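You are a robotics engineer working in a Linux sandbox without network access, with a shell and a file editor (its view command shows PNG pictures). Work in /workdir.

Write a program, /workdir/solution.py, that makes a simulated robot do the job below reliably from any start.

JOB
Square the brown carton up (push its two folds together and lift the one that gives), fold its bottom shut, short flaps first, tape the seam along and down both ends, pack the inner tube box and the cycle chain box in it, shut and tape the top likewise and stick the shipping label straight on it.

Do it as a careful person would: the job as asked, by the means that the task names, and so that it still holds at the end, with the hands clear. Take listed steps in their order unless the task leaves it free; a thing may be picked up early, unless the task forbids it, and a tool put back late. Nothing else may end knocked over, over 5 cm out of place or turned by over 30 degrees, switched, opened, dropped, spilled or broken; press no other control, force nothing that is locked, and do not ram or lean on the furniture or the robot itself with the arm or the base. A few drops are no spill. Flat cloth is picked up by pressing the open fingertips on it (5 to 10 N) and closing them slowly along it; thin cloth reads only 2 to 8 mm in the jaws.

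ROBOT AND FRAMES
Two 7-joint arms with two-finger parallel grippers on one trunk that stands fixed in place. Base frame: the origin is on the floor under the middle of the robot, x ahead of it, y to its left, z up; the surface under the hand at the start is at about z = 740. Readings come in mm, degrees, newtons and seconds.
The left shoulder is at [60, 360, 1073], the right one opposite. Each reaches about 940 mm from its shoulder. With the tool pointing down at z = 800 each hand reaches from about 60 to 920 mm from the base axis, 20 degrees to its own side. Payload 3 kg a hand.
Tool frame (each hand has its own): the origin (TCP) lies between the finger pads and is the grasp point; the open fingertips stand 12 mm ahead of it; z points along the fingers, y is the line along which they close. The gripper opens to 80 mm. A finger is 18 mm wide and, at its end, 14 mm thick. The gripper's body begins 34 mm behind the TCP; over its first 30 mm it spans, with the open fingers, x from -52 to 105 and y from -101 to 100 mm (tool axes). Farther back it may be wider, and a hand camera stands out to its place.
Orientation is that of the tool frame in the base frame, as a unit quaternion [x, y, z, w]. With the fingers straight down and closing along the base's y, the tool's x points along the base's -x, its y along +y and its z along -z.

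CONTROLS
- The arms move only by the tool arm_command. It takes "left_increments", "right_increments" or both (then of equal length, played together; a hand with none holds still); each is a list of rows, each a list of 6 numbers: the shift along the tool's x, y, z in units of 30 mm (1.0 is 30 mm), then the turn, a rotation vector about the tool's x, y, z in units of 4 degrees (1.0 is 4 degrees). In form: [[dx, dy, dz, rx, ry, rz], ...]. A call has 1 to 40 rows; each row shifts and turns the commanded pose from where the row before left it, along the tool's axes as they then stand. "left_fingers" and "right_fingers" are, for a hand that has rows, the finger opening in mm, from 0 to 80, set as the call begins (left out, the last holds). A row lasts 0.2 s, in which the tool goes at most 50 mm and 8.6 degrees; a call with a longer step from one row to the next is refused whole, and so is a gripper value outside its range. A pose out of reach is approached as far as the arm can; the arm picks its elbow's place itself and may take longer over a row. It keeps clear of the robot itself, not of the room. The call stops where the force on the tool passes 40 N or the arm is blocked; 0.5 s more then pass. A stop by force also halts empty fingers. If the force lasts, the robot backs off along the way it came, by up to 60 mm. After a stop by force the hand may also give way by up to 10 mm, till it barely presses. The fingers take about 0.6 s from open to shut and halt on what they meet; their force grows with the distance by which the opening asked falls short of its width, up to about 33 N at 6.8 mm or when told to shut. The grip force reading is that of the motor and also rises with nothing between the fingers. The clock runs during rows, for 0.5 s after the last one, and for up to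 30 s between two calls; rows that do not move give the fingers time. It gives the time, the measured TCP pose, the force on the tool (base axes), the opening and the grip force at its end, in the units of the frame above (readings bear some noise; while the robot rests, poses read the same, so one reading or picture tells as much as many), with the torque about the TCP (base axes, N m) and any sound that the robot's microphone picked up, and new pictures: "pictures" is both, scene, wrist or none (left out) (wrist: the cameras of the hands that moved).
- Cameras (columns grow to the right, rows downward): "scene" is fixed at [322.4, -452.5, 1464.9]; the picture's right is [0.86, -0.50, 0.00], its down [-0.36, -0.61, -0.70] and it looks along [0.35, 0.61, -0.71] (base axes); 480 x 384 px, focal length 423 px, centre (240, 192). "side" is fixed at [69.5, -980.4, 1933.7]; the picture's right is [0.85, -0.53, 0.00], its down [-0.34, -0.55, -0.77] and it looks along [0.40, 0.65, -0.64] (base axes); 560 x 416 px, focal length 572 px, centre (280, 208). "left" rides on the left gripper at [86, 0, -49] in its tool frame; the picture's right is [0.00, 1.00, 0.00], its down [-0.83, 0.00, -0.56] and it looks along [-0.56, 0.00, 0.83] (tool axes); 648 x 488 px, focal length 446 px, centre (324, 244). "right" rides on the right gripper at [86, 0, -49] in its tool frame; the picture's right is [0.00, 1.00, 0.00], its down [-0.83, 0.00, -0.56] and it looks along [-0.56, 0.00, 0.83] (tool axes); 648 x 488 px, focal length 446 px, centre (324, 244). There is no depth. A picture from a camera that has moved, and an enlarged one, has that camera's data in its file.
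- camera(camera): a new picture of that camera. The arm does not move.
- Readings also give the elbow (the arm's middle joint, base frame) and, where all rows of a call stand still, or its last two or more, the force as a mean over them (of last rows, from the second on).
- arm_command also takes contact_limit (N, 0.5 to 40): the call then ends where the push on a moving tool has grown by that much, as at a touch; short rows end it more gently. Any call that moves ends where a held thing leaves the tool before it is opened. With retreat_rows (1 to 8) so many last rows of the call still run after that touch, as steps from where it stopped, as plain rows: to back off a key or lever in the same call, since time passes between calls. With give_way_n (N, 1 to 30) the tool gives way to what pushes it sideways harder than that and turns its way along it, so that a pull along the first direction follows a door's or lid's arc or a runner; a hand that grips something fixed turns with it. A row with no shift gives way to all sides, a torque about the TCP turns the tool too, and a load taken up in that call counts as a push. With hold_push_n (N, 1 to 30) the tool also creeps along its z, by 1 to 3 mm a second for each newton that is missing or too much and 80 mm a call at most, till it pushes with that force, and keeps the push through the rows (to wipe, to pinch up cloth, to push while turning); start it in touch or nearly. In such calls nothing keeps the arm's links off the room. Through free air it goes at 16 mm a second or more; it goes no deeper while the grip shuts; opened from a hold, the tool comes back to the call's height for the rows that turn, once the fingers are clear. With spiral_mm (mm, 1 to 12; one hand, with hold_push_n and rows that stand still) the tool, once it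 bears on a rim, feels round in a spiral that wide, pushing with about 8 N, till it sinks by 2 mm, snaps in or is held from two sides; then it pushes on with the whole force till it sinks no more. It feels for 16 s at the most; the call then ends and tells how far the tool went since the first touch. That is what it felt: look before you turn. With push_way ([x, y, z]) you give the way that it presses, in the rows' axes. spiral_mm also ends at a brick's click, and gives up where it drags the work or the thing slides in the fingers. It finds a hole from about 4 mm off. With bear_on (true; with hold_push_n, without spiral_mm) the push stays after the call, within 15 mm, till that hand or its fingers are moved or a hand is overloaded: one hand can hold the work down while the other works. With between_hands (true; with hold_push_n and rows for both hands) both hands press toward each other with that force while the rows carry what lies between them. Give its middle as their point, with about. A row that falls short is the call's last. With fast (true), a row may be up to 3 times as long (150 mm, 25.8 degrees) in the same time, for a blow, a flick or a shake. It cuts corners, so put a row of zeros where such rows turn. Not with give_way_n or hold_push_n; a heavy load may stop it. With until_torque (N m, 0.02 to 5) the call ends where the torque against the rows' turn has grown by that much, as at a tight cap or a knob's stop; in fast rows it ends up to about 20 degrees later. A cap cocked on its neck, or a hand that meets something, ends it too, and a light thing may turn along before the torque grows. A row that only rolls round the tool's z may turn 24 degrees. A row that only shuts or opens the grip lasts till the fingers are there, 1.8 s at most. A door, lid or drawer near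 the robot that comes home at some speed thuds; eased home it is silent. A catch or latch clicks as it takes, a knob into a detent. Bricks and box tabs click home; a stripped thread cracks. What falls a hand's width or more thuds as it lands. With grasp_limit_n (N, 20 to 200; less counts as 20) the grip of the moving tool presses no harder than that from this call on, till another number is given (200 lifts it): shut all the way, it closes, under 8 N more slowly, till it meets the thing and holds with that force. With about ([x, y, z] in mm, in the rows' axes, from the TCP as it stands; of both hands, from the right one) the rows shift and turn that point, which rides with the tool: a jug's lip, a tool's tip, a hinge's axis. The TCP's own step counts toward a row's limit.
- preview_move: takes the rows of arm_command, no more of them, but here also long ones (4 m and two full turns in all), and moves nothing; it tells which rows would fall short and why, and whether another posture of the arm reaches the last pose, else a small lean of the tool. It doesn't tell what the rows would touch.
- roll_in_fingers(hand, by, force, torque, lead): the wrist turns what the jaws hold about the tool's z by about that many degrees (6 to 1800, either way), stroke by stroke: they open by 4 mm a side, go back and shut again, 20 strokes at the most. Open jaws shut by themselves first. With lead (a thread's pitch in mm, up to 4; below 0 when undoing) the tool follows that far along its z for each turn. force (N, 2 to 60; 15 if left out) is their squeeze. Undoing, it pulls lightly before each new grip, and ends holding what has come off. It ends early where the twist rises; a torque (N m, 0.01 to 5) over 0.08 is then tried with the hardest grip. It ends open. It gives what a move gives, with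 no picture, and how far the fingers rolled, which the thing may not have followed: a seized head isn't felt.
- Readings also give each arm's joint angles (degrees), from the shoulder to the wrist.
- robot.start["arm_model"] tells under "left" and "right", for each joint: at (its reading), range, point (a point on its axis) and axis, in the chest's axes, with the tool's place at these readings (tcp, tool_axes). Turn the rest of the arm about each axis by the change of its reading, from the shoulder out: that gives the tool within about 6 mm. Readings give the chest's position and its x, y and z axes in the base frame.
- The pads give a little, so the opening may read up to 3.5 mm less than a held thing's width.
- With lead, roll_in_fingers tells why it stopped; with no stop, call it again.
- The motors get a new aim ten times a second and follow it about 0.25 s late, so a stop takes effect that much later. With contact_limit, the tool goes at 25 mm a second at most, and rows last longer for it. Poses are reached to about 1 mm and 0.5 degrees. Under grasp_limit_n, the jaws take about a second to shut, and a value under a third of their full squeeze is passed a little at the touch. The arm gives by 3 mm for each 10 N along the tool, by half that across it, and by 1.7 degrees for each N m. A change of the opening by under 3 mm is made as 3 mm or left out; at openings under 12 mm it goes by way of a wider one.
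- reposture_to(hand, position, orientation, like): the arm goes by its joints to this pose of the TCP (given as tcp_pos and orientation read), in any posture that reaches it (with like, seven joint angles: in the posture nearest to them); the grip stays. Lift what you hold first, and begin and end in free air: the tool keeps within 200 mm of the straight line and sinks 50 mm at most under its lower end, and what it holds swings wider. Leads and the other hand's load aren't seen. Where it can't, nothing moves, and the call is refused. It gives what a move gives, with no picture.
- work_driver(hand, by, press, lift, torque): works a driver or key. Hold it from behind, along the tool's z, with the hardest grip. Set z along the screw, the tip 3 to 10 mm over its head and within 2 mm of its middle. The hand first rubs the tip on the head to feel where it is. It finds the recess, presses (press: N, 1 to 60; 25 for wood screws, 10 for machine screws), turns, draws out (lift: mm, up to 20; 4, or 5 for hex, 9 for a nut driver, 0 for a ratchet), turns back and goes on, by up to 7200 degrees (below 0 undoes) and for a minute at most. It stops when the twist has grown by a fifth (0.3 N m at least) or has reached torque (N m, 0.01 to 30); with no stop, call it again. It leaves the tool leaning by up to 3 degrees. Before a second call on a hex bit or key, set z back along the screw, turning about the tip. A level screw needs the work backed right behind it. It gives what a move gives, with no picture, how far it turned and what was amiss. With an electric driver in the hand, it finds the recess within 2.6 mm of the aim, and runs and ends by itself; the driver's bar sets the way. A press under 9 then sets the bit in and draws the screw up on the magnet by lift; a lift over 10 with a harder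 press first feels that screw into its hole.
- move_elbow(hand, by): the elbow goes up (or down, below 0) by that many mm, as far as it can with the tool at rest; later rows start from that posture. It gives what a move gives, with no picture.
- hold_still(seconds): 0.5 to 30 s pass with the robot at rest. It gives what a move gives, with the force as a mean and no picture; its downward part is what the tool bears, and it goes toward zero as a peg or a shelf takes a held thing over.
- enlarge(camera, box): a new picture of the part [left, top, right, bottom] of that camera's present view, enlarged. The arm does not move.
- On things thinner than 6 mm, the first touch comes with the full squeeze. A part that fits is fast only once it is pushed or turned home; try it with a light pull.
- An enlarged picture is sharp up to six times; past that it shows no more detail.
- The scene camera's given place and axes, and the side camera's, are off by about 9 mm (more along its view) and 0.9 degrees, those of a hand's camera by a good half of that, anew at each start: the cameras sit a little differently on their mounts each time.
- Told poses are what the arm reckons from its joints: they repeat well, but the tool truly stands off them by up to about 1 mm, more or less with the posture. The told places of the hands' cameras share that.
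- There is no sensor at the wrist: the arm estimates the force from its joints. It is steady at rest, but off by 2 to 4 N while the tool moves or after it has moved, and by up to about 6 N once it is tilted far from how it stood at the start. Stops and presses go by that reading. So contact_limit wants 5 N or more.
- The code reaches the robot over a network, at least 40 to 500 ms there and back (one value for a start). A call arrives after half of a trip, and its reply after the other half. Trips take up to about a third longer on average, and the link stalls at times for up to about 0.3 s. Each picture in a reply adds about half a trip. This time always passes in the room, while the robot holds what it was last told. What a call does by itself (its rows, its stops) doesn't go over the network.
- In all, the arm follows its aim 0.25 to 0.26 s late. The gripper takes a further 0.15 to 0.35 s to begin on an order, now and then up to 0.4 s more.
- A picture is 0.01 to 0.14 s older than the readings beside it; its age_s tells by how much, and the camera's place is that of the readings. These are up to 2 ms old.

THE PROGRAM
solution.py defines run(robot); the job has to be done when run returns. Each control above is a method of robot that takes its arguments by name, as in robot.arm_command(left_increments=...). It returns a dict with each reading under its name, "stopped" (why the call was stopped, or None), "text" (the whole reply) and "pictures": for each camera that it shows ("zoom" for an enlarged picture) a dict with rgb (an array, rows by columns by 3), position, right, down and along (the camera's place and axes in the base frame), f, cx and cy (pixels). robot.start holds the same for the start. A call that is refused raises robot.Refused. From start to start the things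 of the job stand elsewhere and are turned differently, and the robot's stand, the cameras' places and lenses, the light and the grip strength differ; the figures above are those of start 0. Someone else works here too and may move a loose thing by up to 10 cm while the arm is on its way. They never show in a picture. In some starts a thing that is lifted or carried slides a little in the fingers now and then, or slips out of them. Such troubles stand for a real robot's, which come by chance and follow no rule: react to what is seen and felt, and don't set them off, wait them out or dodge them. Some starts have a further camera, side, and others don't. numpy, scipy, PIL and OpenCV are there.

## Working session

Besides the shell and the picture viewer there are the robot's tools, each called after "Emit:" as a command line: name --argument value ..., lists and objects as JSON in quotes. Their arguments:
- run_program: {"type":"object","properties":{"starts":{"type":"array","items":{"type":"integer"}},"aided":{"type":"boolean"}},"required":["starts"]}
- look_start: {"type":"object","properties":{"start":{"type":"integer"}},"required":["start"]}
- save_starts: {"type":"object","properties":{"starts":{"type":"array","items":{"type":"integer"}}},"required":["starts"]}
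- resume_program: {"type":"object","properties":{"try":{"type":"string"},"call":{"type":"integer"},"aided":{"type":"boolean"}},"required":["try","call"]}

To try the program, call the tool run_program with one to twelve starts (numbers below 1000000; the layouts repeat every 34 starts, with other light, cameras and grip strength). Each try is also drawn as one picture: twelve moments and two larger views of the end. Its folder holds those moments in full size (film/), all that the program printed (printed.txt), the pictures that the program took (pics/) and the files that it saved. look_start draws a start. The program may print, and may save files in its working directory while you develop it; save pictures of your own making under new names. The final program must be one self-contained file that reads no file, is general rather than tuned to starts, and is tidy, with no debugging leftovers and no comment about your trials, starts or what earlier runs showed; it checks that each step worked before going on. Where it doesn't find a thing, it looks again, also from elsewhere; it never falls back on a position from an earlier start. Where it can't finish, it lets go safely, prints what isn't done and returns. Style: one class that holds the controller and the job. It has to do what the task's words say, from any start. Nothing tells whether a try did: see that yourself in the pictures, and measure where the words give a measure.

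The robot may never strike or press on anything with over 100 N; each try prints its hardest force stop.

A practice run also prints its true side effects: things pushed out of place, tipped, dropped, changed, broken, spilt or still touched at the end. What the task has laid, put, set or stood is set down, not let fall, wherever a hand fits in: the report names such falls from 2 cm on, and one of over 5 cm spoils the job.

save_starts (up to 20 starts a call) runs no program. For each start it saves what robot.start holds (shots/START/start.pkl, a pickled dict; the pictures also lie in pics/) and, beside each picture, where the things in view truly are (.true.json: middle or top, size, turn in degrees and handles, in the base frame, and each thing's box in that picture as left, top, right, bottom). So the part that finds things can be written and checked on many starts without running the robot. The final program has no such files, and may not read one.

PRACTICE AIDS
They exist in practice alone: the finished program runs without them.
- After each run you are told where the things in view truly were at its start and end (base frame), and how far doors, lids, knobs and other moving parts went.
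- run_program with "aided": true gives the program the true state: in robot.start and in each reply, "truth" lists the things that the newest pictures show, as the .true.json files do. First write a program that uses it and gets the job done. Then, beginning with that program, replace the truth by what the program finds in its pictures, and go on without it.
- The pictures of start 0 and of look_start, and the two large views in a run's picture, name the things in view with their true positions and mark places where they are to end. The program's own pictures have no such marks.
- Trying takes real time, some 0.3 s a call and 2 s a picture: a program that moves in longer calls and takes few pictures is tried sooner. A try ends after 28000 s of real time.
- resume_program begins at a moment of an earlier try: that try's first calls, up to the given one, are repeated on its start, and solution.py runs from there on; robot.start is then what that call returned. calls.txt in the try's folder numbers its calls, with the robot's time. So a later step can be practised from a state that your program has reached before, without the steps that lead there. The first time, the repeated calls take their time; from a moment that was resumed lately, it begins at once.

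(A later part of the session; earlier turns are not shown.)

View /workdir/v/a.png

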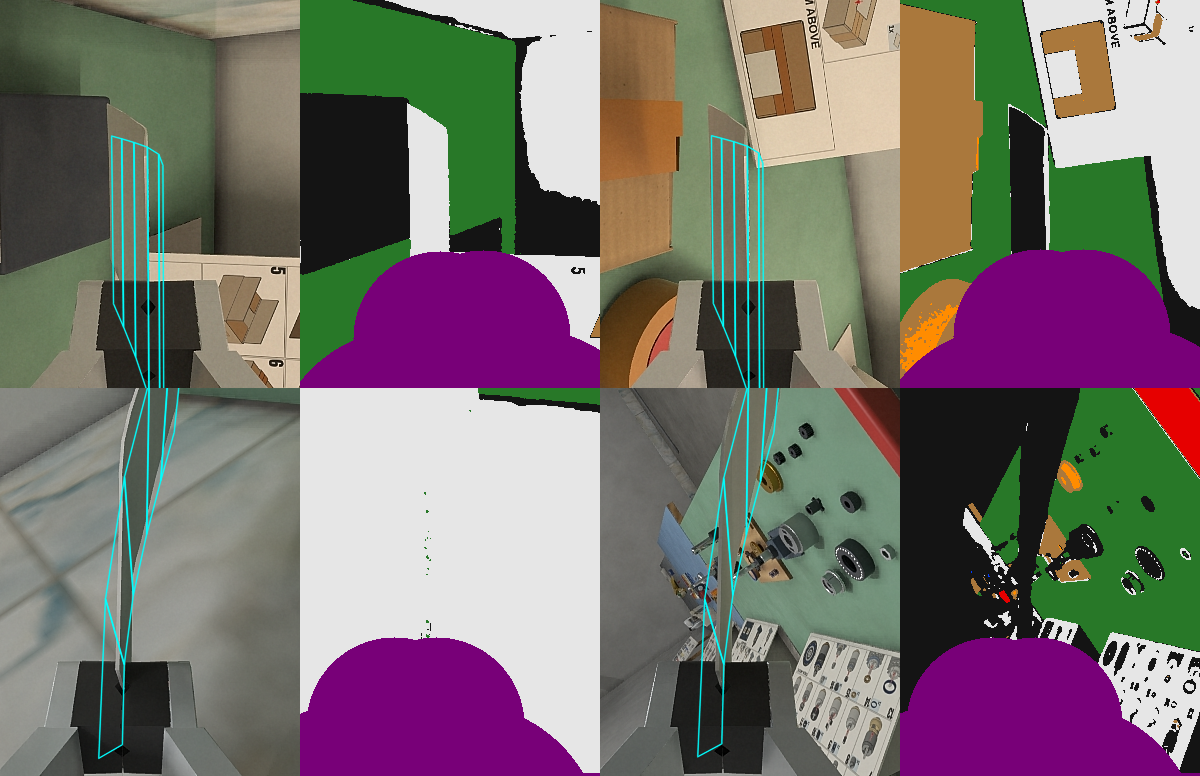

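```bash
cd /workdir && wc -l src/*.py && cat src/1_head.py src/1b_looks.py
```

```text
   202 src/1_head.py
    84 src/1b_looks.py
   454 src/2_arm.py
   319 src/3_eyes.py
   261 src/4_script.py
   406 src/5_job.py
     3 src/9_tail.py
   106 src/dev.py
  1835 total
"""Make up a carton, pack two boxes in it, tape it shut and label it, with two arms.

Lengths are in mm, angles in degrees, forces in N. A pose is a 4 x 4 matrix. A script is a list
of steps, and a step holds way points for one hand or both and how to run through them. The
same script is first rated on a model of the arms and the room and then played on the robot.
"""
import collections
import functools
import itertools

import cv2
import numpy as np
from numpy.lib.stride_tricks import sliding_window_view
from scipy.sparse.csgraph import dijkstra
from scipy.spatial.transform import Rotation

X, Y, Z = np.eye(3)
HANDS = ("left", "right")
OTHER = {"left": "right", "right": "left"}
TABLE = 740.0

FLAT = 370.3                     # the flat carton from fold to fold
UPTURNED, UPRIGHT = 163.0, 89.0  # the short flaps' creases over the table, either way up
SQUEEZE = 12.0                   # the force with which both hands carry the carton
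ROLLER = np.array([141.0, -50.0, 29.0])  # in the gun's frame: x from handle to nose, z up as it lies
GUN_GRASP = np.array([[-1, 0, 0, -38], [0, 1, 0, -17], [0, 0, -1, 29], [0, 0, 0, 1]], float)
GUN_BALLS = np.array([[102, 0, 0, 20], [52, 0, 0, 20], [-73, 27, 0, 58], [-173, -23, 0, 32]], float)  # in the tool's frame
NO_BALLS = np.zeros((0, 4))
HOLDS = [(25, 10), (25, 0), (70, 25)]
FOLDS = [(hand, side * X) for hand in HANDS for side in (1, -1)]

# Balls (x, y, z, radius) that fill a hand, in its tool frame: wrist, body, motor, camera.
HAND_BALLS = np.array(
    [[0, 0, -245, 50], [0, 0, -190, 50], [0, 0, -140, 46]]
    + [[0, y, z, 21] for y in (-81, -42, 0, 42, 81) for z in (-55, -88)]
    + [[-33, 0, -64, 21], [52, 0, -90, 20], [92, 0, -64, 20]], float)
ARM_RADII = np.array([85, 75, 65, 62, 64, 64, 60, 58, 42, 42, 54, 54, 55], float)
WRIST = slice(6, 13)             # the balls of the forearm and the wrist


def vec(*numbers):
    return np.array(numbers, float)


def norm(v):
    return np.linalg.norm(v, axis=-1)


def unit(v):
    return v / np.maximum(norm(v), 1e-9)[..., None]


def sind(a):
    return np.sin(np.radians(a))


def cosd(a):
    return np.cos(np.radians(a))


def wrap(a, period=360.0):
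    return (a + period / 2) % period - period / 2


def shift(v):
    pose = np.eye(4)
    pose[:3, 3] = v
    return pose


def spin(axis, degrees, about=np.zeros(3)):
    pose = np.eye(4)
    pose[:3, :3] = Rotation.from_rotvec(unit(axis) * np.radians(degrees)).as_matrix()
    pose[:3, 3] = about - pose[:3, :3] @ about
    return pose


def frame(at, z, x):
    z = unit(z)
    x = unit(x - z * (z @ x))
    pose = shift(at)
    pose[:3, :3] = np.column_stack([x, np.cross(z, x), z])
    return pose


def frame_of(numbers):
    """The pose for a shift and a rotation vector."""
    pose = shift(numbers[:3])
    pose[:3, :3] = Rotation.from_rotvec(numbers[3:], degrees=True).as_matrix()
    return pose


def place(x, y, yaw, z=TABLE):
    return shift(vec(x, y, z)) @ spin(Z, yaw)


def heading(pose):
    return np.degrees(np.arctan2(pose[1, 0], pose[0, 0]))


def lean(at, way, degrees):
    """A hand leaning from straight down toward `way`, with its camera on the upper side."""
    way = unit(way)
    return frame(at, way * sind(degrees) - Z * cosd(degrees), way * cosd(degrees) + Z * sind(degrees))


def by_tip(pose):
    """The hand moved so that the lower edge of its fingertips is where its grasp point was."""
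    return pose @ shift(vec(7, 0, -11))


def finger_balls(width):
    return np.array([[0, side * (width / 2 + out), z, radius]
                     for side in (1, -1) for out, z, radius in ((7, 3, 10), (12, -20, 14))])


def corners(low, high):
    return np.array(list(itertools.product(*zip(low, high))), float)


def outline_points(half):
    """Points along a rectangle about the origin in the plane z = 0."""
    ring = corners(-vec(*half), half)[[0, 1, 3, 2, 0]]
    points = np.concatenate([np.linspace(a, b, 14, endpoint=False) for a, b in zip(ring, ring[1:])])
    return np.column_stack([points, np.zeros(len(points))])


def distance(one, two):
    """How far two poses are apart, a degree counting as 3 mm."""
    turn = np.arccos(np.clip((np.sum(one[:3, :3] * two[:3, :3]) - 1) / 2, -1, 1))
    return norm(one[:3, 3] - two[:3, 3]) + 3 * np.degrees(turn)


def between(start, end, part):
    """The pose that part of the way from one pose to another."""
    pose = shift(start[:3, 3] + part * (end[:3, 3] - start[:3, 3]))
    turn = Rotation.from_matrix(end[:3, :3] @ start[:3, :3].T).as_rotvec()
    pose[:3, :3] = Rotation.from_rotvec(part * turn).as_matrix() @ start[:3, :3]
    return pose


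def inverse(pose):
    return np.linalg.inv(pose)


def carried(pose, points):
    return points @ np.swapaxes(pose[..., :3, :3], -1, -2) + pose[..., None, :3, 3].reshape(
        pose.shape[:-2] + (1,) * (np.ndim(points) > 1) + (3,))


def block(pose, low, high):
    """The six planes (outward normal, offset) of a box given in the frame `pose`."""
    normals = np.vstack([pose[:3, :3].T, -pose[:3, :3].T])
    return np.column_stack([normals, normals @ pose[:3, 3] + np.r_[high, -np.array(low, float)]])


def dense(way, step, turn):
    """Fill in way points (point, hand, 4, 4) so that no hand's step or turn is too large."""
    before, after = way[:-1], way[1:]
    turns = np.swapaxes(before[..., :3, :3], -1, -2) @ after[..., :3, :3]
    turns = Rotation.from_matrix(turns.reshape(-1, 3, 3)).as_rotvec().reshape(turns.shape[:-1])
    shifts = after[..., :3, 3] - before[..., :3, 3]
    counts = np.maximum(norm(shifts) / step, np.degrees(norm(turns)) / turn).max(1)
    counts = np.maximum(1, np.ceil(counts)).astype(int)
    leg = np.repeat(np.arange(len(counts)), counts)
    part = np.concatenate([np.arange(1, n + 1) / n for n in counts])[:, None, None]
    out = before[leg]
    out[..., :3, 3] += shifts[leg] * part
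    out[..., :3, :3] = out[..., :3, :3] @ Rotation.from_rotvec(
        (turns[leg] * part).reshape(-1, 3)).as_matrix().reshape(out[..., :3, :3].shape)
    return np.concatenate([way[:1], out])


def side_by_side(step, now):
    """The way points of a step for all hands in `now`; a hand with fewer waits at its last."""
    ways = [[pose] + list(step.get(hand, ())) for hand, pose in now.items()]
    length = max(2, *map(len, ways))
    return np.stack([way + way[-1:] * (length - len(way)) for way in ways], 1)


def placed(pose, script):
    return [{key: [pose @ p for p in value] if key in HANDS else value
             for key, value in step.items()} for step in script]


def timeline(script):
    """Each hand's poses all through a script, coarsely spaced and in step with each other."""
    now = {hand: next(step[hand][0] for step in script if hand in step)
           for hand in HANDS if any(hand in step for step in script)}
    way = [np.stack(list(now.values()))[None]]
    for step in script:
        way.append(side_by_side(step, now)[1:])
        now = dict(zip(now, way[-1][-1]))
    way = dense(np.concatenate(way), 60, 12)
    travelled = np.cumsum(np.r_[0, np.maximum(
        norm(np.diff(way[..., :3, 3], axis=0)) / 30,
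        np.abs(np.diff(way[..., :3, :3], axis=0)).max((-1, -2)) / 0.1).max(1)])
    keep = np.r_[True, np.diff(np.floor(travelled)) > 0]
    keep[-1] = True
    return dict(zip(now, np.swapaxes(way[keep], 0, 1)))



# What things look like, each in its own frame on the table: the convex parts of its outline
# (part, corner, 3), the colours inside it, points with the colour that they show (marks), and
# the boxes that the arms keep out of.

KINDS = ("table", "white", "card", "orange", "red", "blue", "dark", "hidden")
HIDDEN = KINDS.index("hidden")
# The first colours' log(red / green) and log(blue / green), less those of the table.
TINTS = np.array([[0, 0], [0.2, 0.17], [0.55, -0.3], [0.85, -0.7], [1.1, 0.05], [-0.3, 0.65]], np.float32)
CARD = ("card", "orange")
# How the carton may rest. Its own y runs along the seam and its z toward the flaps to fold next.
ATTITUDES = {"standing": np.eye(4), "on its head": spin(Y, 180),
             "on its side": frame(np.zeros(3), -Y, Z), "on its end": frame(np.zeros(3), Y, X)}
LYING = ("on its side", "on its end")


def worth(colours, other):
    """What each kind of pixel counts for where one of `colours` is expected."""
    return np.array([1 if kind in colours else {"table": -1, "hidden": 0}.get(kind, other) for kind in KINDS],
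                    np.float32)


def carton_parts(attitude, under, shear, *flaps):
    """The carton's four walls, the flaps to fold next (the long ones first) and the other flaps."""
    across = vec(sind(shear), -cosd(shear), 0)
    walls, upper, lower = [], [], []
    for angle, middle, run, half, crease in zip(flaps, (75 * across, -75 * across, 110 * Y, -110 * Y),
                                                (Y, -Y, -across, across), (110, 110, 75, 75), (45.5, 45.5, 42, 42)):
        wall, hinge = frame(middle, Z, np.cross(run, Z)), vec(1.75, 0, crease)
        flap = corners((0, 3 - half, crease), (3.5, half - 3, crease + 75))
        walls.append(carried(wall, corners((0, -half, -crease), (3.5, half, crease))))
        upper.append(carried(wall @ spin(Y, -angle, hinge), flap))
        lower.append(carried(wall @ spin(X, 180) @ spin(Y, -under, hinge), flap))
    rest = ATTITUDES[attitude] @ spin(Z, 90 - shear if attitude == "on its end" else 0)
    parts = carried(rest, np.array(walls + upper + lower))
    return parts - Z * parts[:4 if attitude in LYING else 12, :, 2].min()


def scatter(parts, spacing):
    """Points spread over convex parts, a little inside their edges."""
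    parts = parts + 0.08 * (parts.mean(1, keepdims=True) - parts)
    points = ((parts[:, :, None] + parts[:, None]) / 2).reshape(-1, 3)
    return points[np.unique(np.round(points / spacing), axis=0, return_index=True)[1]]


def patch(low, high, spacing):
    return np.array(list(itertools.product(*(np.linspace(a, b, int(round((b - a) / spacing)) + 1)
                                             for a, b in zip(low, high)))))


def disc(at, radius):
    return at + radius * np.column_stack([cosd(np.arange(0, 360, 45)), sind(np.arange(0, 360, 45)), np.zeros(8)])


def box_looks(colour, length, width, height):
    low, high = vec(-length / 2, -width / 2, 0), vec(length / 2, width / 2, height)
    top = patch(low + vec(4, 4, height), high - vec(4, 4, 0), 11)
    colours = (colour, "white", "dark", "card")
    return dict(outline=corners(low, high)[None], colours=colours, boxes=[(low, high)], size=(length, width, height),
                marks=[(top[np.abs(top[:, 1]) > width / 4], (colour,)), (top, colours[:3])])


# The boxes' looks as they lie flat and as they lie on a long side.
GOODS = {name: (box_looks(colour, length, width, height), box_looks(colour, length, height, width))
         for name, colour, length, width, height in (("inner tube box", "blue", 115, 52, 48),
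                                                     ("cycle chain box", "orange", 100, 54, 32))}
LOOKS = {
    **{name: ways[0] for name, ways in GOODS.items()},
    "label": dict(
        outline=corners((-38, -57, 75), (38, 57, 75))[None], colours=("white",), boxes=[((-60, -33, 0), (60, 85, 76))],
        marks=[(patch((-33, -52, 75), (33, 52, 75), 16), ("white",)),
               (np.vstack([patch((-50, -25, 72), (-50, 75, 72), 14), patch((50, -25, 72), (50, 75, 72), 14),
                           patch((-40, 72, 72), (40, 72, 72), 14)]), ("dark",))]),
    "tape gun": dict(
        outline=np.array([corners((-153, -27, 14), (-23, -7, 44)), disc(vec(35.5, 9.5, 56), 39)]), colours=("red",),
        boxes=[((-153, -28, 0), (-18, -6, 44)), ((60, -63, 0), (153, -15, 58)),
               ((-18, -21, 0), (89, 40, 58)), ((5, -44, 0), (66, 63, 58)), ((-7, -33, 0), (78, 52, 58))],
        marks=[(np.vstack([patch((-148, -17, 40), (-28, -17, 40), 10), disc(vec(35.5, 9.5, 56), 30)]), ("red",)),
               (disc(vec(35.5, 9.5, 54), 46), CARD)]),
    "leaflet": dict(
        outline=carried(spin(Y, 35), corners((0, -210, 0), (1, 210, 320)))[None], colours=("white", "card"), boxes=[],
        marks=[(carried(spin(Y, 35), patch((0, -200, 10), (0, 200, 250), 50)), ("white",)),
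               (patch((-12, -200, 0), (-12, 200, 0), 20), ("table",))])}
```

```bash
cd /workdir && cat src/2_arm.py
```

```text
class CartonPacker:
    """The controller of both arms and the job."""

    def __init__(self, robot):
        self.robot = robot
        self.reading = robot.start
        self.arms = {hand: self.arm_model(robot.start, hand) for hand in HANDS}
        self.aim = {hand: self.tool(hand) for hand in HANDS}
        self.asked = dict.fromkeys(HANDS, 80.0)          # the openings last asked for
        self.load = dict.fromkeys(HANDS, NO_BALLS)
        self.busy = set()                                # hands that have to stay where they are
        self.mounts = dict.fromkeys(HANDS, np.eye(4))    # how each camera sits off its told place
        self.table_colour = {}
        self.room = {"table": np.array([[0, 0, 1, TABLE]])}
        self.edge = None                                 # the table's front edge, as a plane
        self.bench = None                                # the middle of the place to work at
        self.looks = dict(LOOKS)
        self.at = {}                                     # the things' poses
        self.things = {}                                 # their convex solids
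        self.doubted = np.eye(4)
        self.attitude, self.under, self.shear, self.flaps = "on its side", 0, 2.0, np.zeros(4)
        self.to_pack = list(GOODS)
        self.taped = self.labelled = False
        self.tries = 0                                   # at the present step
        self.gun_place = None                            # where the gun is to go back to
        self.label_grip = self.label_spot = None         # how the label is held, and where it was laid
        self.rips = 0                                    # how often the tape was heard to run off its roll
        self.random = np.random.RandomState(0)

    # ------------------------------------------------------------------ readings and moves

    def tool(self, hand):
        pose = shift(self.reading[hand + "_tcp_pos"])
        pose[:3, :3] = Rotation.from_quat(self.reading[hand + "_orientation"]).as_matrix()
        return pose

    def joints(self, hand):
        return np.array(self.reading[hand + "_joint angles"], float)

    def force(self, hand):
        return np.array(self.reading[hand + "_contact_force"], float)

    def opening(self, hand):
        return self.reading[hand + "_opening"]

    def note(self, reply):
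        self.reading = reply
        for line in reply["text"].splitlines():
            if line.startswith("heard"):
                self.rips += line.count("rip")
        if reply["stopped"]:
            self.aim = {hand: self.tool(hand) for hand in HANDS}
            for hand in HANDS:
                if "(%s hand): the held thing left" % hand in reply["stopped"]:
                    self.asked[hand] = max(self.asked[hand], 12)
                    self.busy = self.busy - {hand}
        return reply["stopped"]

    def move(self, step=30.0, turn=6.0, fingers=None, rest=0, touch=None, squeeze=None, grip=None, **ways):
        """Run through way points, `step` mm and `turn` degrees a row at the most.

        With `touch` the move may end at a push of that force. With `squeeze` both hands press
        toward each other. `grip` is the fingers' force from now on."""
        fingers = fingers or {}
        self.asked.update(fingers)
        hands = [hand for hand in HANDS if hand in ways or hand in fingers]
        way = dense(side_by_side(ways, {hand: self.aim[hand] for hand in hands}), step, turn)
        way = np.concatenate([way] + [way[-1:]] * rest)
        for first in range(0, len(way) - 1, 40):
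            part = way[first:first + 41]
            order = {hand + "_fingers": float(width) for hand, width in fingers.items()}
            if touch:
                order["contact_limit"] = float(touch)
            if grip:
                order["grasp_limit_n"] = float(grip)
            if squeeze:
                order.update(hold_push_n=float(squeeze), between_hands=True)
            for i, hand in enumerate(hands):
                rows = inverse(part[:-1, i]) @ part[1:, i]
                turns = Rotation.from_matrix(rows[:, :3, :3]).as_rotvec(degrees=True)
                order[hand + "_increments"] = np.hstack([rows[:, :3, 3] / 30, turns / 4]).tolist()
                self.aim[hand] = part[-1, i]
            stopped = self.note(self.robot.arm_command(**order))
            if stopped and touch and "as was asked" in stopped:
                return
            if stopped or "out of reach" in self.reading["text"]:
                self.aim.update({hand: self.tool(hand) for hand in hands})
                raise RuntimeError("a move fell short: %s" % (stopped or "out of reach"))

    def holds(self, hand):
        return self.asked[hand] == 0 and self.opening(hand) > 1.2

    def push(self, hand, force, way, before):
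        """Nudge a hand along `way` till it pushes with `force` more than `before`; gives the shift."""
        start = self.aim[hand]
        for _ in range(5):
            missing = force - (before - self.force(hand)) @ way
            if abs(missing) < 1.5 + force / 10:
                break
            self.move(step=4, **{hand: [shift(way * np.clip(missing / 2.2, -4, 4)) @ self.aim[hand]]})
        if (before - self.force(hand)) @ way < force / 3:
            raise RuntimeError("the %s hand feels nothing to push on" % hand)
        return self.aim[hand] @ inverse(start)

    def play(self, script):
        """Run a script. A step with "push" ends at that force, and the hand's later steps are
        shifted to suit. A step with "holds" has to leave something in that hand, and one with
        "rips" ends a stretch of tape."""
        offsets = dict.fromkeys(HANDS, np.eye(4))
        try:
            for step in script:
                step = {key: [offsets[key] @ pose for pose in value] if key in HANDS else value
                        for key, value in step.items()}
                force, holder, rips = (step.pop(key, None) for key in ("push", "holds", "rips"))
                hand = "left" if "left" in step else "right"
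                start, before = self.aim[hand], self.force(hand)
                self.move(**step)
                if force:
                    way = unit((self.aim[hand] - start)[:3, 3])
                    offsets[hand] = self.push(hand, force, way, before) @ offsets[hand]
                if holder and not self.holds(holder):
                    raise RuntimeError("the %s hand is empty" % holder)
                if rips:
                    self.check_tape(rips)
        except RuntimeError:
            self.back_off([hand for hand in HANDS if any(hand in step for step in script)])
            raise

    def check_tape(self, least):
        heard, self.rips = self.rips, 0
        if heard < least:
            raise RuntimeError("the tape does not take")

    def back_off(self, hands):
        """After a mishap, set down what the hands hold (but for gun and label) and draw them clear."""
        moves = []
        for hand in hands:
            if not self.holds(hand):
                self.load[hand] = NO_BALLS
            elif self.load[hand] is NO_BALLS and hand not in self.busy:
                moves += [(hand, -200 * Z, {}), (hand, 0 * Z, {hand: min(self.opening(hand) + 14, 80)})]
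        for hand in hands:
            back = 0 if self.load[hand] is GUN_BALLS or hand in self.busy else 45
            moves.append((hand, 15 * Z - back * self.tool(hand)[:3, 2], {hand: max(self.asked[hand], 12)} if back else {}))
        for hand, way, fingers in moves + [(hand, 90 * Z, {}) for hand in hands]:
            try:
                self.move(step=8, touch=None if way[2] >= 0 else 8, fingers=fingers, rest=3 * bool(fingers),
                          **{hand: [shift(way) @ self.tool(hand)]})
            except RuntimeError as trouble:
                print("While backing off, %s" % trouble)

    def wait(self, seconds):
        self.note(self.robot.hold_still(seconds=seconds))

    # ------------------------------------------------------------------ the arms' model

    @staticmethod
    def arm_model(start, hand):
        told, chest = start["arm_model"][hand], np.array(start["chest position"])
        axes = unit(np.array(told["axis"], float))
        low, high = np.array(told["range"], float).T
        tool = shift(told["tcp"] + chest)
        tool[:3, :3] = Rotation.from_matrix(np.array(told["tool_axes"]).T).as_matrix()
        seeds = low + (high - low) * (0.1 + 0.8 * np.random.RandomState(1).rand(64, 7))
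        seeds = seeds * vec(0.6, 0.5, 0.6, 0, 1, 0.5, 1) + vec(0, 10, 0, 120, 0, 25, 0)
        return dict(at=np.array(told["at"]), low=low, high=high, points=told["point"] + chest,
                    axes=axes, cross=np.array([np.cross(np.eye(3), a) for a in axes]),
                    tool=tool, seeds=seeds)

    def forward(self, hand, q):
        """Tool poses, joint points and joint axes for rows of joint angles."""
        arm = self.arms[hand]
        angle = np.radians(q - arm["at"])[..., None, None]
        turns = np.eye(3) + np.sin(angle) * arm["cross"] + (1 - np.cos(angle)) * (arm["cross"] @ arm["cross"])
        points, axes = np.empty((2, len(q), 7, 3))
        points[:, 0], axes[:, 0], turn = arm["points"][0], arm["axes"][0], turns[:, 0]
        for j in range(1, 7):
            points[:, j] = points[:, j - 1] + turn @ (arm["points"][j] - arm["points"][j - 1])
            axes[:, j] = turn @ arm["axes"][j]
            turn = turn @ turns[:, j]
        tool = np.tile(np.eye(4), (len(q), 1, 1))
        tool[:, :3, :3] = turn @ arm["tool"][:3, :3]
        tool[:, :3, 3] = points[:, 6] + turn @ (arm["tool"][:3, 3] - arm["points"][6])
        return tool, points, axes

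    def solve(self, hand, target, q, rounds):
        """Least joint moves toward `target`, as the controller makes them, and what is left."""
        arm = self.arms[hand]
        for i in range(rounds + 1):
            tool, points, axes = self.forward(hand, q)
            off = target[..., :3, :3] @ np.swapaxes(tool[:, :3, :3], 1, 2)
            turn = (off - np.swapaxes(off, 1, 2))[:, [2, 0, 1], [1, 2, 0]] / 2
            turn = unit(turn) * np.arctan2(norm(turn), (np.einsum("nii->n", off) - 1) / 2)[:, None]
            miss = np.hstack([(target[..., :3, 3] - tool[:, :3, 3]) / 300, turn])
            if i == rounds:
                return q, norm(miss) * 300
            jacobian = np.concatenate([np.cross(axes, tool[:, None, :3, 3] - points) / 300, axes], 2)
            change = (jacobian @ np.linalg.solve(
                np.swapaxes(jacobian, 1, 2) @ jacobian + 1e-3 * np.eye(6), miss[..., None]))[..., 0]
            change /= np.maximum(1, 2 * np.abs(change).max(1))[:, None]
            q = np.clip(q + np.degrees(change), arm["low"], arm["high"])

    def hand_balls(self, hand):
        return np.vstack([HAND_BALLS, self.load[hand]])

    def balls(self, hand, q):
        """Centres and radii of balls that fill the arm (first) and the hand with its load."""
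        tool, points, axes = self.forward(hand, q)
        shoulder, upper, elbow, wrist = (points[:, j] for j in (1, 2, 3, 5))
        fore = wrist - axes[:, 4] * np.sum((wrist - elbow) * axes[:, 4], 1)[:, None]
        fork = 0.35 * fore + 0.65 * wrist
        arm = [shoulder, shoulder - 150 * Z, 0.55 * shoulder + 0.45 * upper, 0.2 * shoulder + 0.8 * upper,
               elbow + 50 * axes[:, 3], elbow - 50 * axes[:, 3], 0.72 * fore + 0.28 * wrist,
               0.5 * (fore + wrist), fork + 60 * axes[:, 5], fork - 60 * axes[:, 5],
               wrist + 72 * axes[:, 5], wrist - 72 * axes[:, 5], wrist]
        held = self.hand_balls(hand)
        return np.concatenate([np.stack(arm, 1), carried(tool, held[:, :3])], 1), np.r_[ARM_RADII, held[:, 3]]

    @staticmethod
    def gap(centres, radii, solids):
        """How far balls keep from convex solids, over the last axis of balls."""
        gaps = np.full(centres.shape[:-2], 200.0)
        for planes in solids:
            outside = (centres @ planes[:, :3].T - planes[:, 3]).max(-1)
            gaps = np.minimum(gaps, (outside - radii).min(-1))
        return gaps

    @staticmethod
    def apart(one, two):
        """The gaps between all balls of one set and all of another."""
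        squares = (np.sum(one[0] ** 2, -1)[..., None] + np.sum(two[0] ** 2, -1)[..., None, :]
                   - 2 * one[0] @ np.swapaxes(two[0], -1, -2))
        return np.sqrt(np.maximum(squares, 0)) - one[1][:, None] - two[1]

    def own_gap(self, centres, radii):
        """The gap of an arm to the room, and of its hand to its own links."""
        links = len(ARM_RADII)
        own = self.apart((centres[..., :8, :], radii[:8]), (centres[..., links + 3:, :], radii[links + 3:]))
        return np.minimum(self.gap(centres[..., 2:links, :], radii[2:links], self.room.values()),
                          own.min((-1, -2)) + 15)

    def solids(self, ignore=()):
        return ([planes for name, planes in self.room.items() if name not in ignore]
                + [planes for name, solids in self.things.items() if name not in ignore for planes in solids])

    # ------------------------------------------------------------------ planning

    def follow(self, hand, ways, q, solids, avoid):
        """The joint path along each way from a posture at its start, and the path's least margin."""
        arm, path, score = self.arms[hand], [], np.full(len(q), 20.0)
        for k in range(ways.shape[1]):
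            before = q
            q, miss = self.solve(hand, ways[:, k], q, 3)
            centres, radii = self.balls(hand, q)
            gap = np.minimum.reduce([self.own_gap(centres, radii), self.apart((centres, radii), avoid).min((1, 2)),
                                     self.gap(centres[:, WRIST], radii[WRIST], solids)])
            score = np.minimum.reduce([
                score, np.minimum(q - arm["low"], arm["high"] - q).min(1), q[:, 3] - 35, gap / 2,
                (45 - np.abs(q - before).max(1)) / 1.5, 30 - 10 * miss])
            path.append(q)
        return np.stack(path, 1), score

    def postures(self, hand, ways, width, ignore, avoid):
        """For each way, the best few joint paths along it, as (score, path), the best first."""
        held, solids, length = self.hand_balls(hand), self.solids(ignore), max(map(len, ways))
        ways = np.array([np.concatenate([w] + [w[-1:]] * (length - len(w))) for w in ways])
        tips, worked_on = finger_balls(width), ("table", "carton") if self.taped else ("table",)
        room = np.minimum(
            self.gap(carried(ways, held[:, :3]), held[:, 3], solids),
            self.gap(carried(ways, tips[:, :3]), tips[:, 3], self.solids((*ignore, *worked_on))) + 5).min(1) / 2
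        free, usable = hand not in self.busy, np.flatnonzero(room > -6)
        seeds = [self.joints(hand), *self.arms[hand]["seeds"][:free * max(15, 500 // max(len(usable), 1))]]
        starts, found = list(itertools.product(usable, seeds)), [[] for _ in ways]
        for _ in range(1 + free):
            if not starts:
                break
            index, q = map(np.array, zip(*starts))
            q, miss = self.solve(hand, ways[index, 0], q, 24)
            index = index[miss < 1]
            paths, scores = self.follow(hand, ways[index], q[miss < 1], solids, avoid)
            scores = np.minimum(scores, room[index])
            awkward = (norm(paths[:, 0] - self.joints(hand)) / 100
                       + np.maximum(0, np.abs(paths[:, 0, [0, 2]]) - 85).sum(1) / 15)
            for i, score, path in zip(index, scores - awkward * np.clip(scores / 12, 0.1, 1), paths):
                found[i].append((score, path))
            found = list(map(self.best_few, found))
            starts = [(i, path[0] + 18 * self.random.randn(7)) for i, paths in enumerate(found)
                      for score, path in paths[:2] * 4 if -30 < score and paths[0][0] < min(room[i] - 2, 12)]
        return found

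    @staticmethod
    def best_few(paths):
        kept = []
        for score, path in sorted(paths, key=lambda entry: -entry[0]):
            if len(kept) < 5 and all(np.abs(path[0] - other[0]).max() > 12 for _, other in kept):
                kept.append((score, path))
        return kept

    def rate(self, scripts, ignore=(), avoid=None):
        """For each script a score (above 0: it can be played) and the hands' joint paths."""
        lines = [timeline(script) for script in scripts]
        found = [{} for _ in lines]
        for hand in HANDS:
            users = [i for i, line in enumerate(lines) if hand in line]
            if not users:
                continue
            keep_off = avoid or (self.arms[OTHER[hand]]["points"][:1], vec(170))
            if OTHER[hand] in self.busy and OTHER[hand] not in lines[users[0]]:
                keep_off = self.standing(OTHER[hand])
            widths = [step["fingers"][hand] for step in scripts[users[0]] if hand in step.get("fingers", ())]
            ways = [lines[i][hand] for i in users]
            for i, paths in zip(users, self.postures(
                    hand, ways, max(widths, default=self.opening(hand)), ignore, keep_off)):
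                found[i][hand] = [(score, path[:len(lines[i][hand])]) for score, path in paths]
        return [self.best_pair(paths) for paths in found]

    def best_pair(self, paths):
        best, links = (-99.0, None), len(ARM_RADII) + 3
        for choice in itertools.product(*paths.values()):
            score = min(s for s, _ in choice) + 0.02 * sum(s for s, _ in choice)
            chosen = {hand: path for hand, (_, path) in zip(paths, choice)}
            if len(chosen) == 2 and score > max(best[0], -10):
                gaps = self.apart(*(self.balls(hand, path) for hand, path in chosen.items()))
                gaps[:, links:, links:] += 25
                score = min(score, gaps.min() / 2 + 0.05 * score)
            if score > best[0]:
                best = score, chosen
        return best

    def standing(self, hand):
        centres, radii = self.balls(hand, self.joints(hand)[None])
        return centres[0], radii

    def prepare(self, what, scripts, costs=0.0, ignore=()):
        """Choose among scripts, bring the hands to the start of the best and return its number."""
        for attempt in range(2):
            rated = self.rate(scripts, ignore)
            scores = np.array([score for score, _ in rated])
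            order = [i for i in np.argsort(costs - scores + 1000 * (scores < 0)) if scores[i] > -2]
            for i in order[:4]:
                if self.bring(rated[i][1]):
                    return i
            if not order or attempt:
                raise RuntimeError("the arms find no way to " + what)
            for hand in sorted(set(HANDS) - self.busy):
                self.park(hand)

    def bring(self, paths):
        """Bring hands to the first postures of their paths, and an idle arm out of their way."""
        for hand, path in paths.items():
            idle = OTHER[hand]
            if idle not in paths and idle not in self.busy:
                centres, radii = self.balls(hand, path)
                swept = centres.reshape(-1, 3), np.tile(radii, len(path))
                if self.apart(swept, self.standing(idle)).min() < 40:
                    self.park(idle, swept)
        waiting = {hand: path[0] for hand, path in paths.items()}
        for attempt in range(3):
            for hand in list(waiting) * 2:
                if hand in waiting and self.travel(hand, waiting[hand]):
                    del waiting[hand]
            if not waiting:
                return True
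            blocker = OTHER[list(waiting)[attempt % len(waiting)]]
            if blocker not in self.busy and attempt < 2:
                self.park(blocker)
                if blocker in paths:
                    waiting[blocker] = paths[blocker][0]
        return False

    def park(self, hand, avoid=None):
        """Put a hand high up on its own side."""
        side = 1 if hand == "left" else -1
        spots = list(itertools.product((280, 420), (150, 300, 450, 600), (1120, 1270)))
        rated = self.rate([[{hand: [lean(vec(x, side * y, z), -X, 0)]}] for x, y, z in spots], avoid=avoid)
        order = np.argsort([-score - (min(y, 450) + z - x) / 100 for (score, _), (x, y, z) in zip(rated, spots)])
        return any(rated[i][0] > 0 and self.travel(hand, rated[i][1][hand][0]) for i in order[:5])

    def route(self, hand, goal):
        """Postures to go through by straight joint moves, clear of everything; None if none."""
        arm, start = self.arms[hand], self.joints(hand)
        solids, other = self.solids(), self.standing(OTHER[hand])
        held = np.vstack([self.hand_balls(hand), finger_balls(self.opening(hand))])

        def gaps(q):
            centres, radii = self.balls(hand, q)
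            ends = carried(self.forward(hand, q)[0], held[:, :3])
            return np.column_stack([
                self.own_gap(centres, radii), self.gap(centres[:, WRIST], radii[WRIST], solids),
                self.gap(ends, held[:, 3], solids), self.apart((centres, radii), other).min((1, 2))])

        at_start, at_goal = gaps(np.array([start, goal]))

        def clear(q):
            need = np.minimum(at_start + 0.3 * np.abs(q - start).max(1)[:, None],
                              at_goal + 0.3 * np.abs(q - goal).max(1)[:, None])
            return (gaps(q) > np.minimum(need - 4, 25)).all(1)

        def free(a, b):
            return clear(np.linspace(a, b, int(np.abs(b - a).max() / 2.5) + 2)).all()

        if at_goal[3] < -3:
            return None
        if free(start, goal):
            return [start, goal]
        ends = np.array([start, goal])
        raised = [self.solve(hand, shift(up * Z) @ self.forward(hand, ends)[0], ends, 8)[0] for up in (70, 150, 260)]
        line = np.linspace(*raised[-1], 300)
        stops = np.vstack([*raised, line[::30], line + self.random.randn(300, 7) * self.random.uniform(5, 40, (300, 1))])
        stops = np.clip(stops, arm["low"] + 6, arm["high"] - 6)
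        stops = np.vstack([ends, stops[clear(stops)]])
        lengths, checked = norm(stops[:, None] - stops) + 15, set()
        for _ in range(500):
            before, chain = dijkstra(lengths, indices=1, return_predecessors=True)[1], [0]
            while before[chain[-1]] >= 0:
                chain.append(before[chain[-1]])
            if chain[-1] != 1:
                break
            for i, j in zip(chain, chain[1:]):
                if (i, j) not in checked and not free(stops[i], stops[j]):
                    lengths[i, j] = lengths[j, i] = 0
                    break
                checked.add((i, j))
            else:
                return list(stops[chain])
        return None

    def travel(self, hand, goal):
        """Go to a posture through free air; False if there is no way."""
        if np.abs(goal - self.joints(hand)).max() < 0.3:
            return True
        stops = self.route(hand, goal)
        if stops is None:
            return False
        legs = list(zip(stops, stops[1:]))
        while legs:
            a, b = legs.pop(0)
            tools = self.forward(hand, np.linspace(a, b, 9))[0]
            line = tools[:, :3, 3]
            if (norm(line - np.linspace(line[0], line[-1], 9)).max() > 90 or np.abs(b - a).max() > 100
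                    or line[:, 2].min() < min(line[0, 2], line[-1, 2]) - 25):
                legs[:0] = [(a, (a + b) / 2), ((a + b) / 2, b)]
                continue
            try:
                stopped = self.note(self.robot.reposture_to(
                    hand=hand, position=line[-1].tolist(), like=b.tolist(),
                    orientation=Rotation.from_matrix(tools[-1, :3, :3]).as_quat().tolist()))
            except self.robot.Refused:
                return False
            self.aim[hand] = self.tool(hand)
            if stopped:
                raise RuntimeError("a move through the air was stopped: " + stopped)
        return True
```

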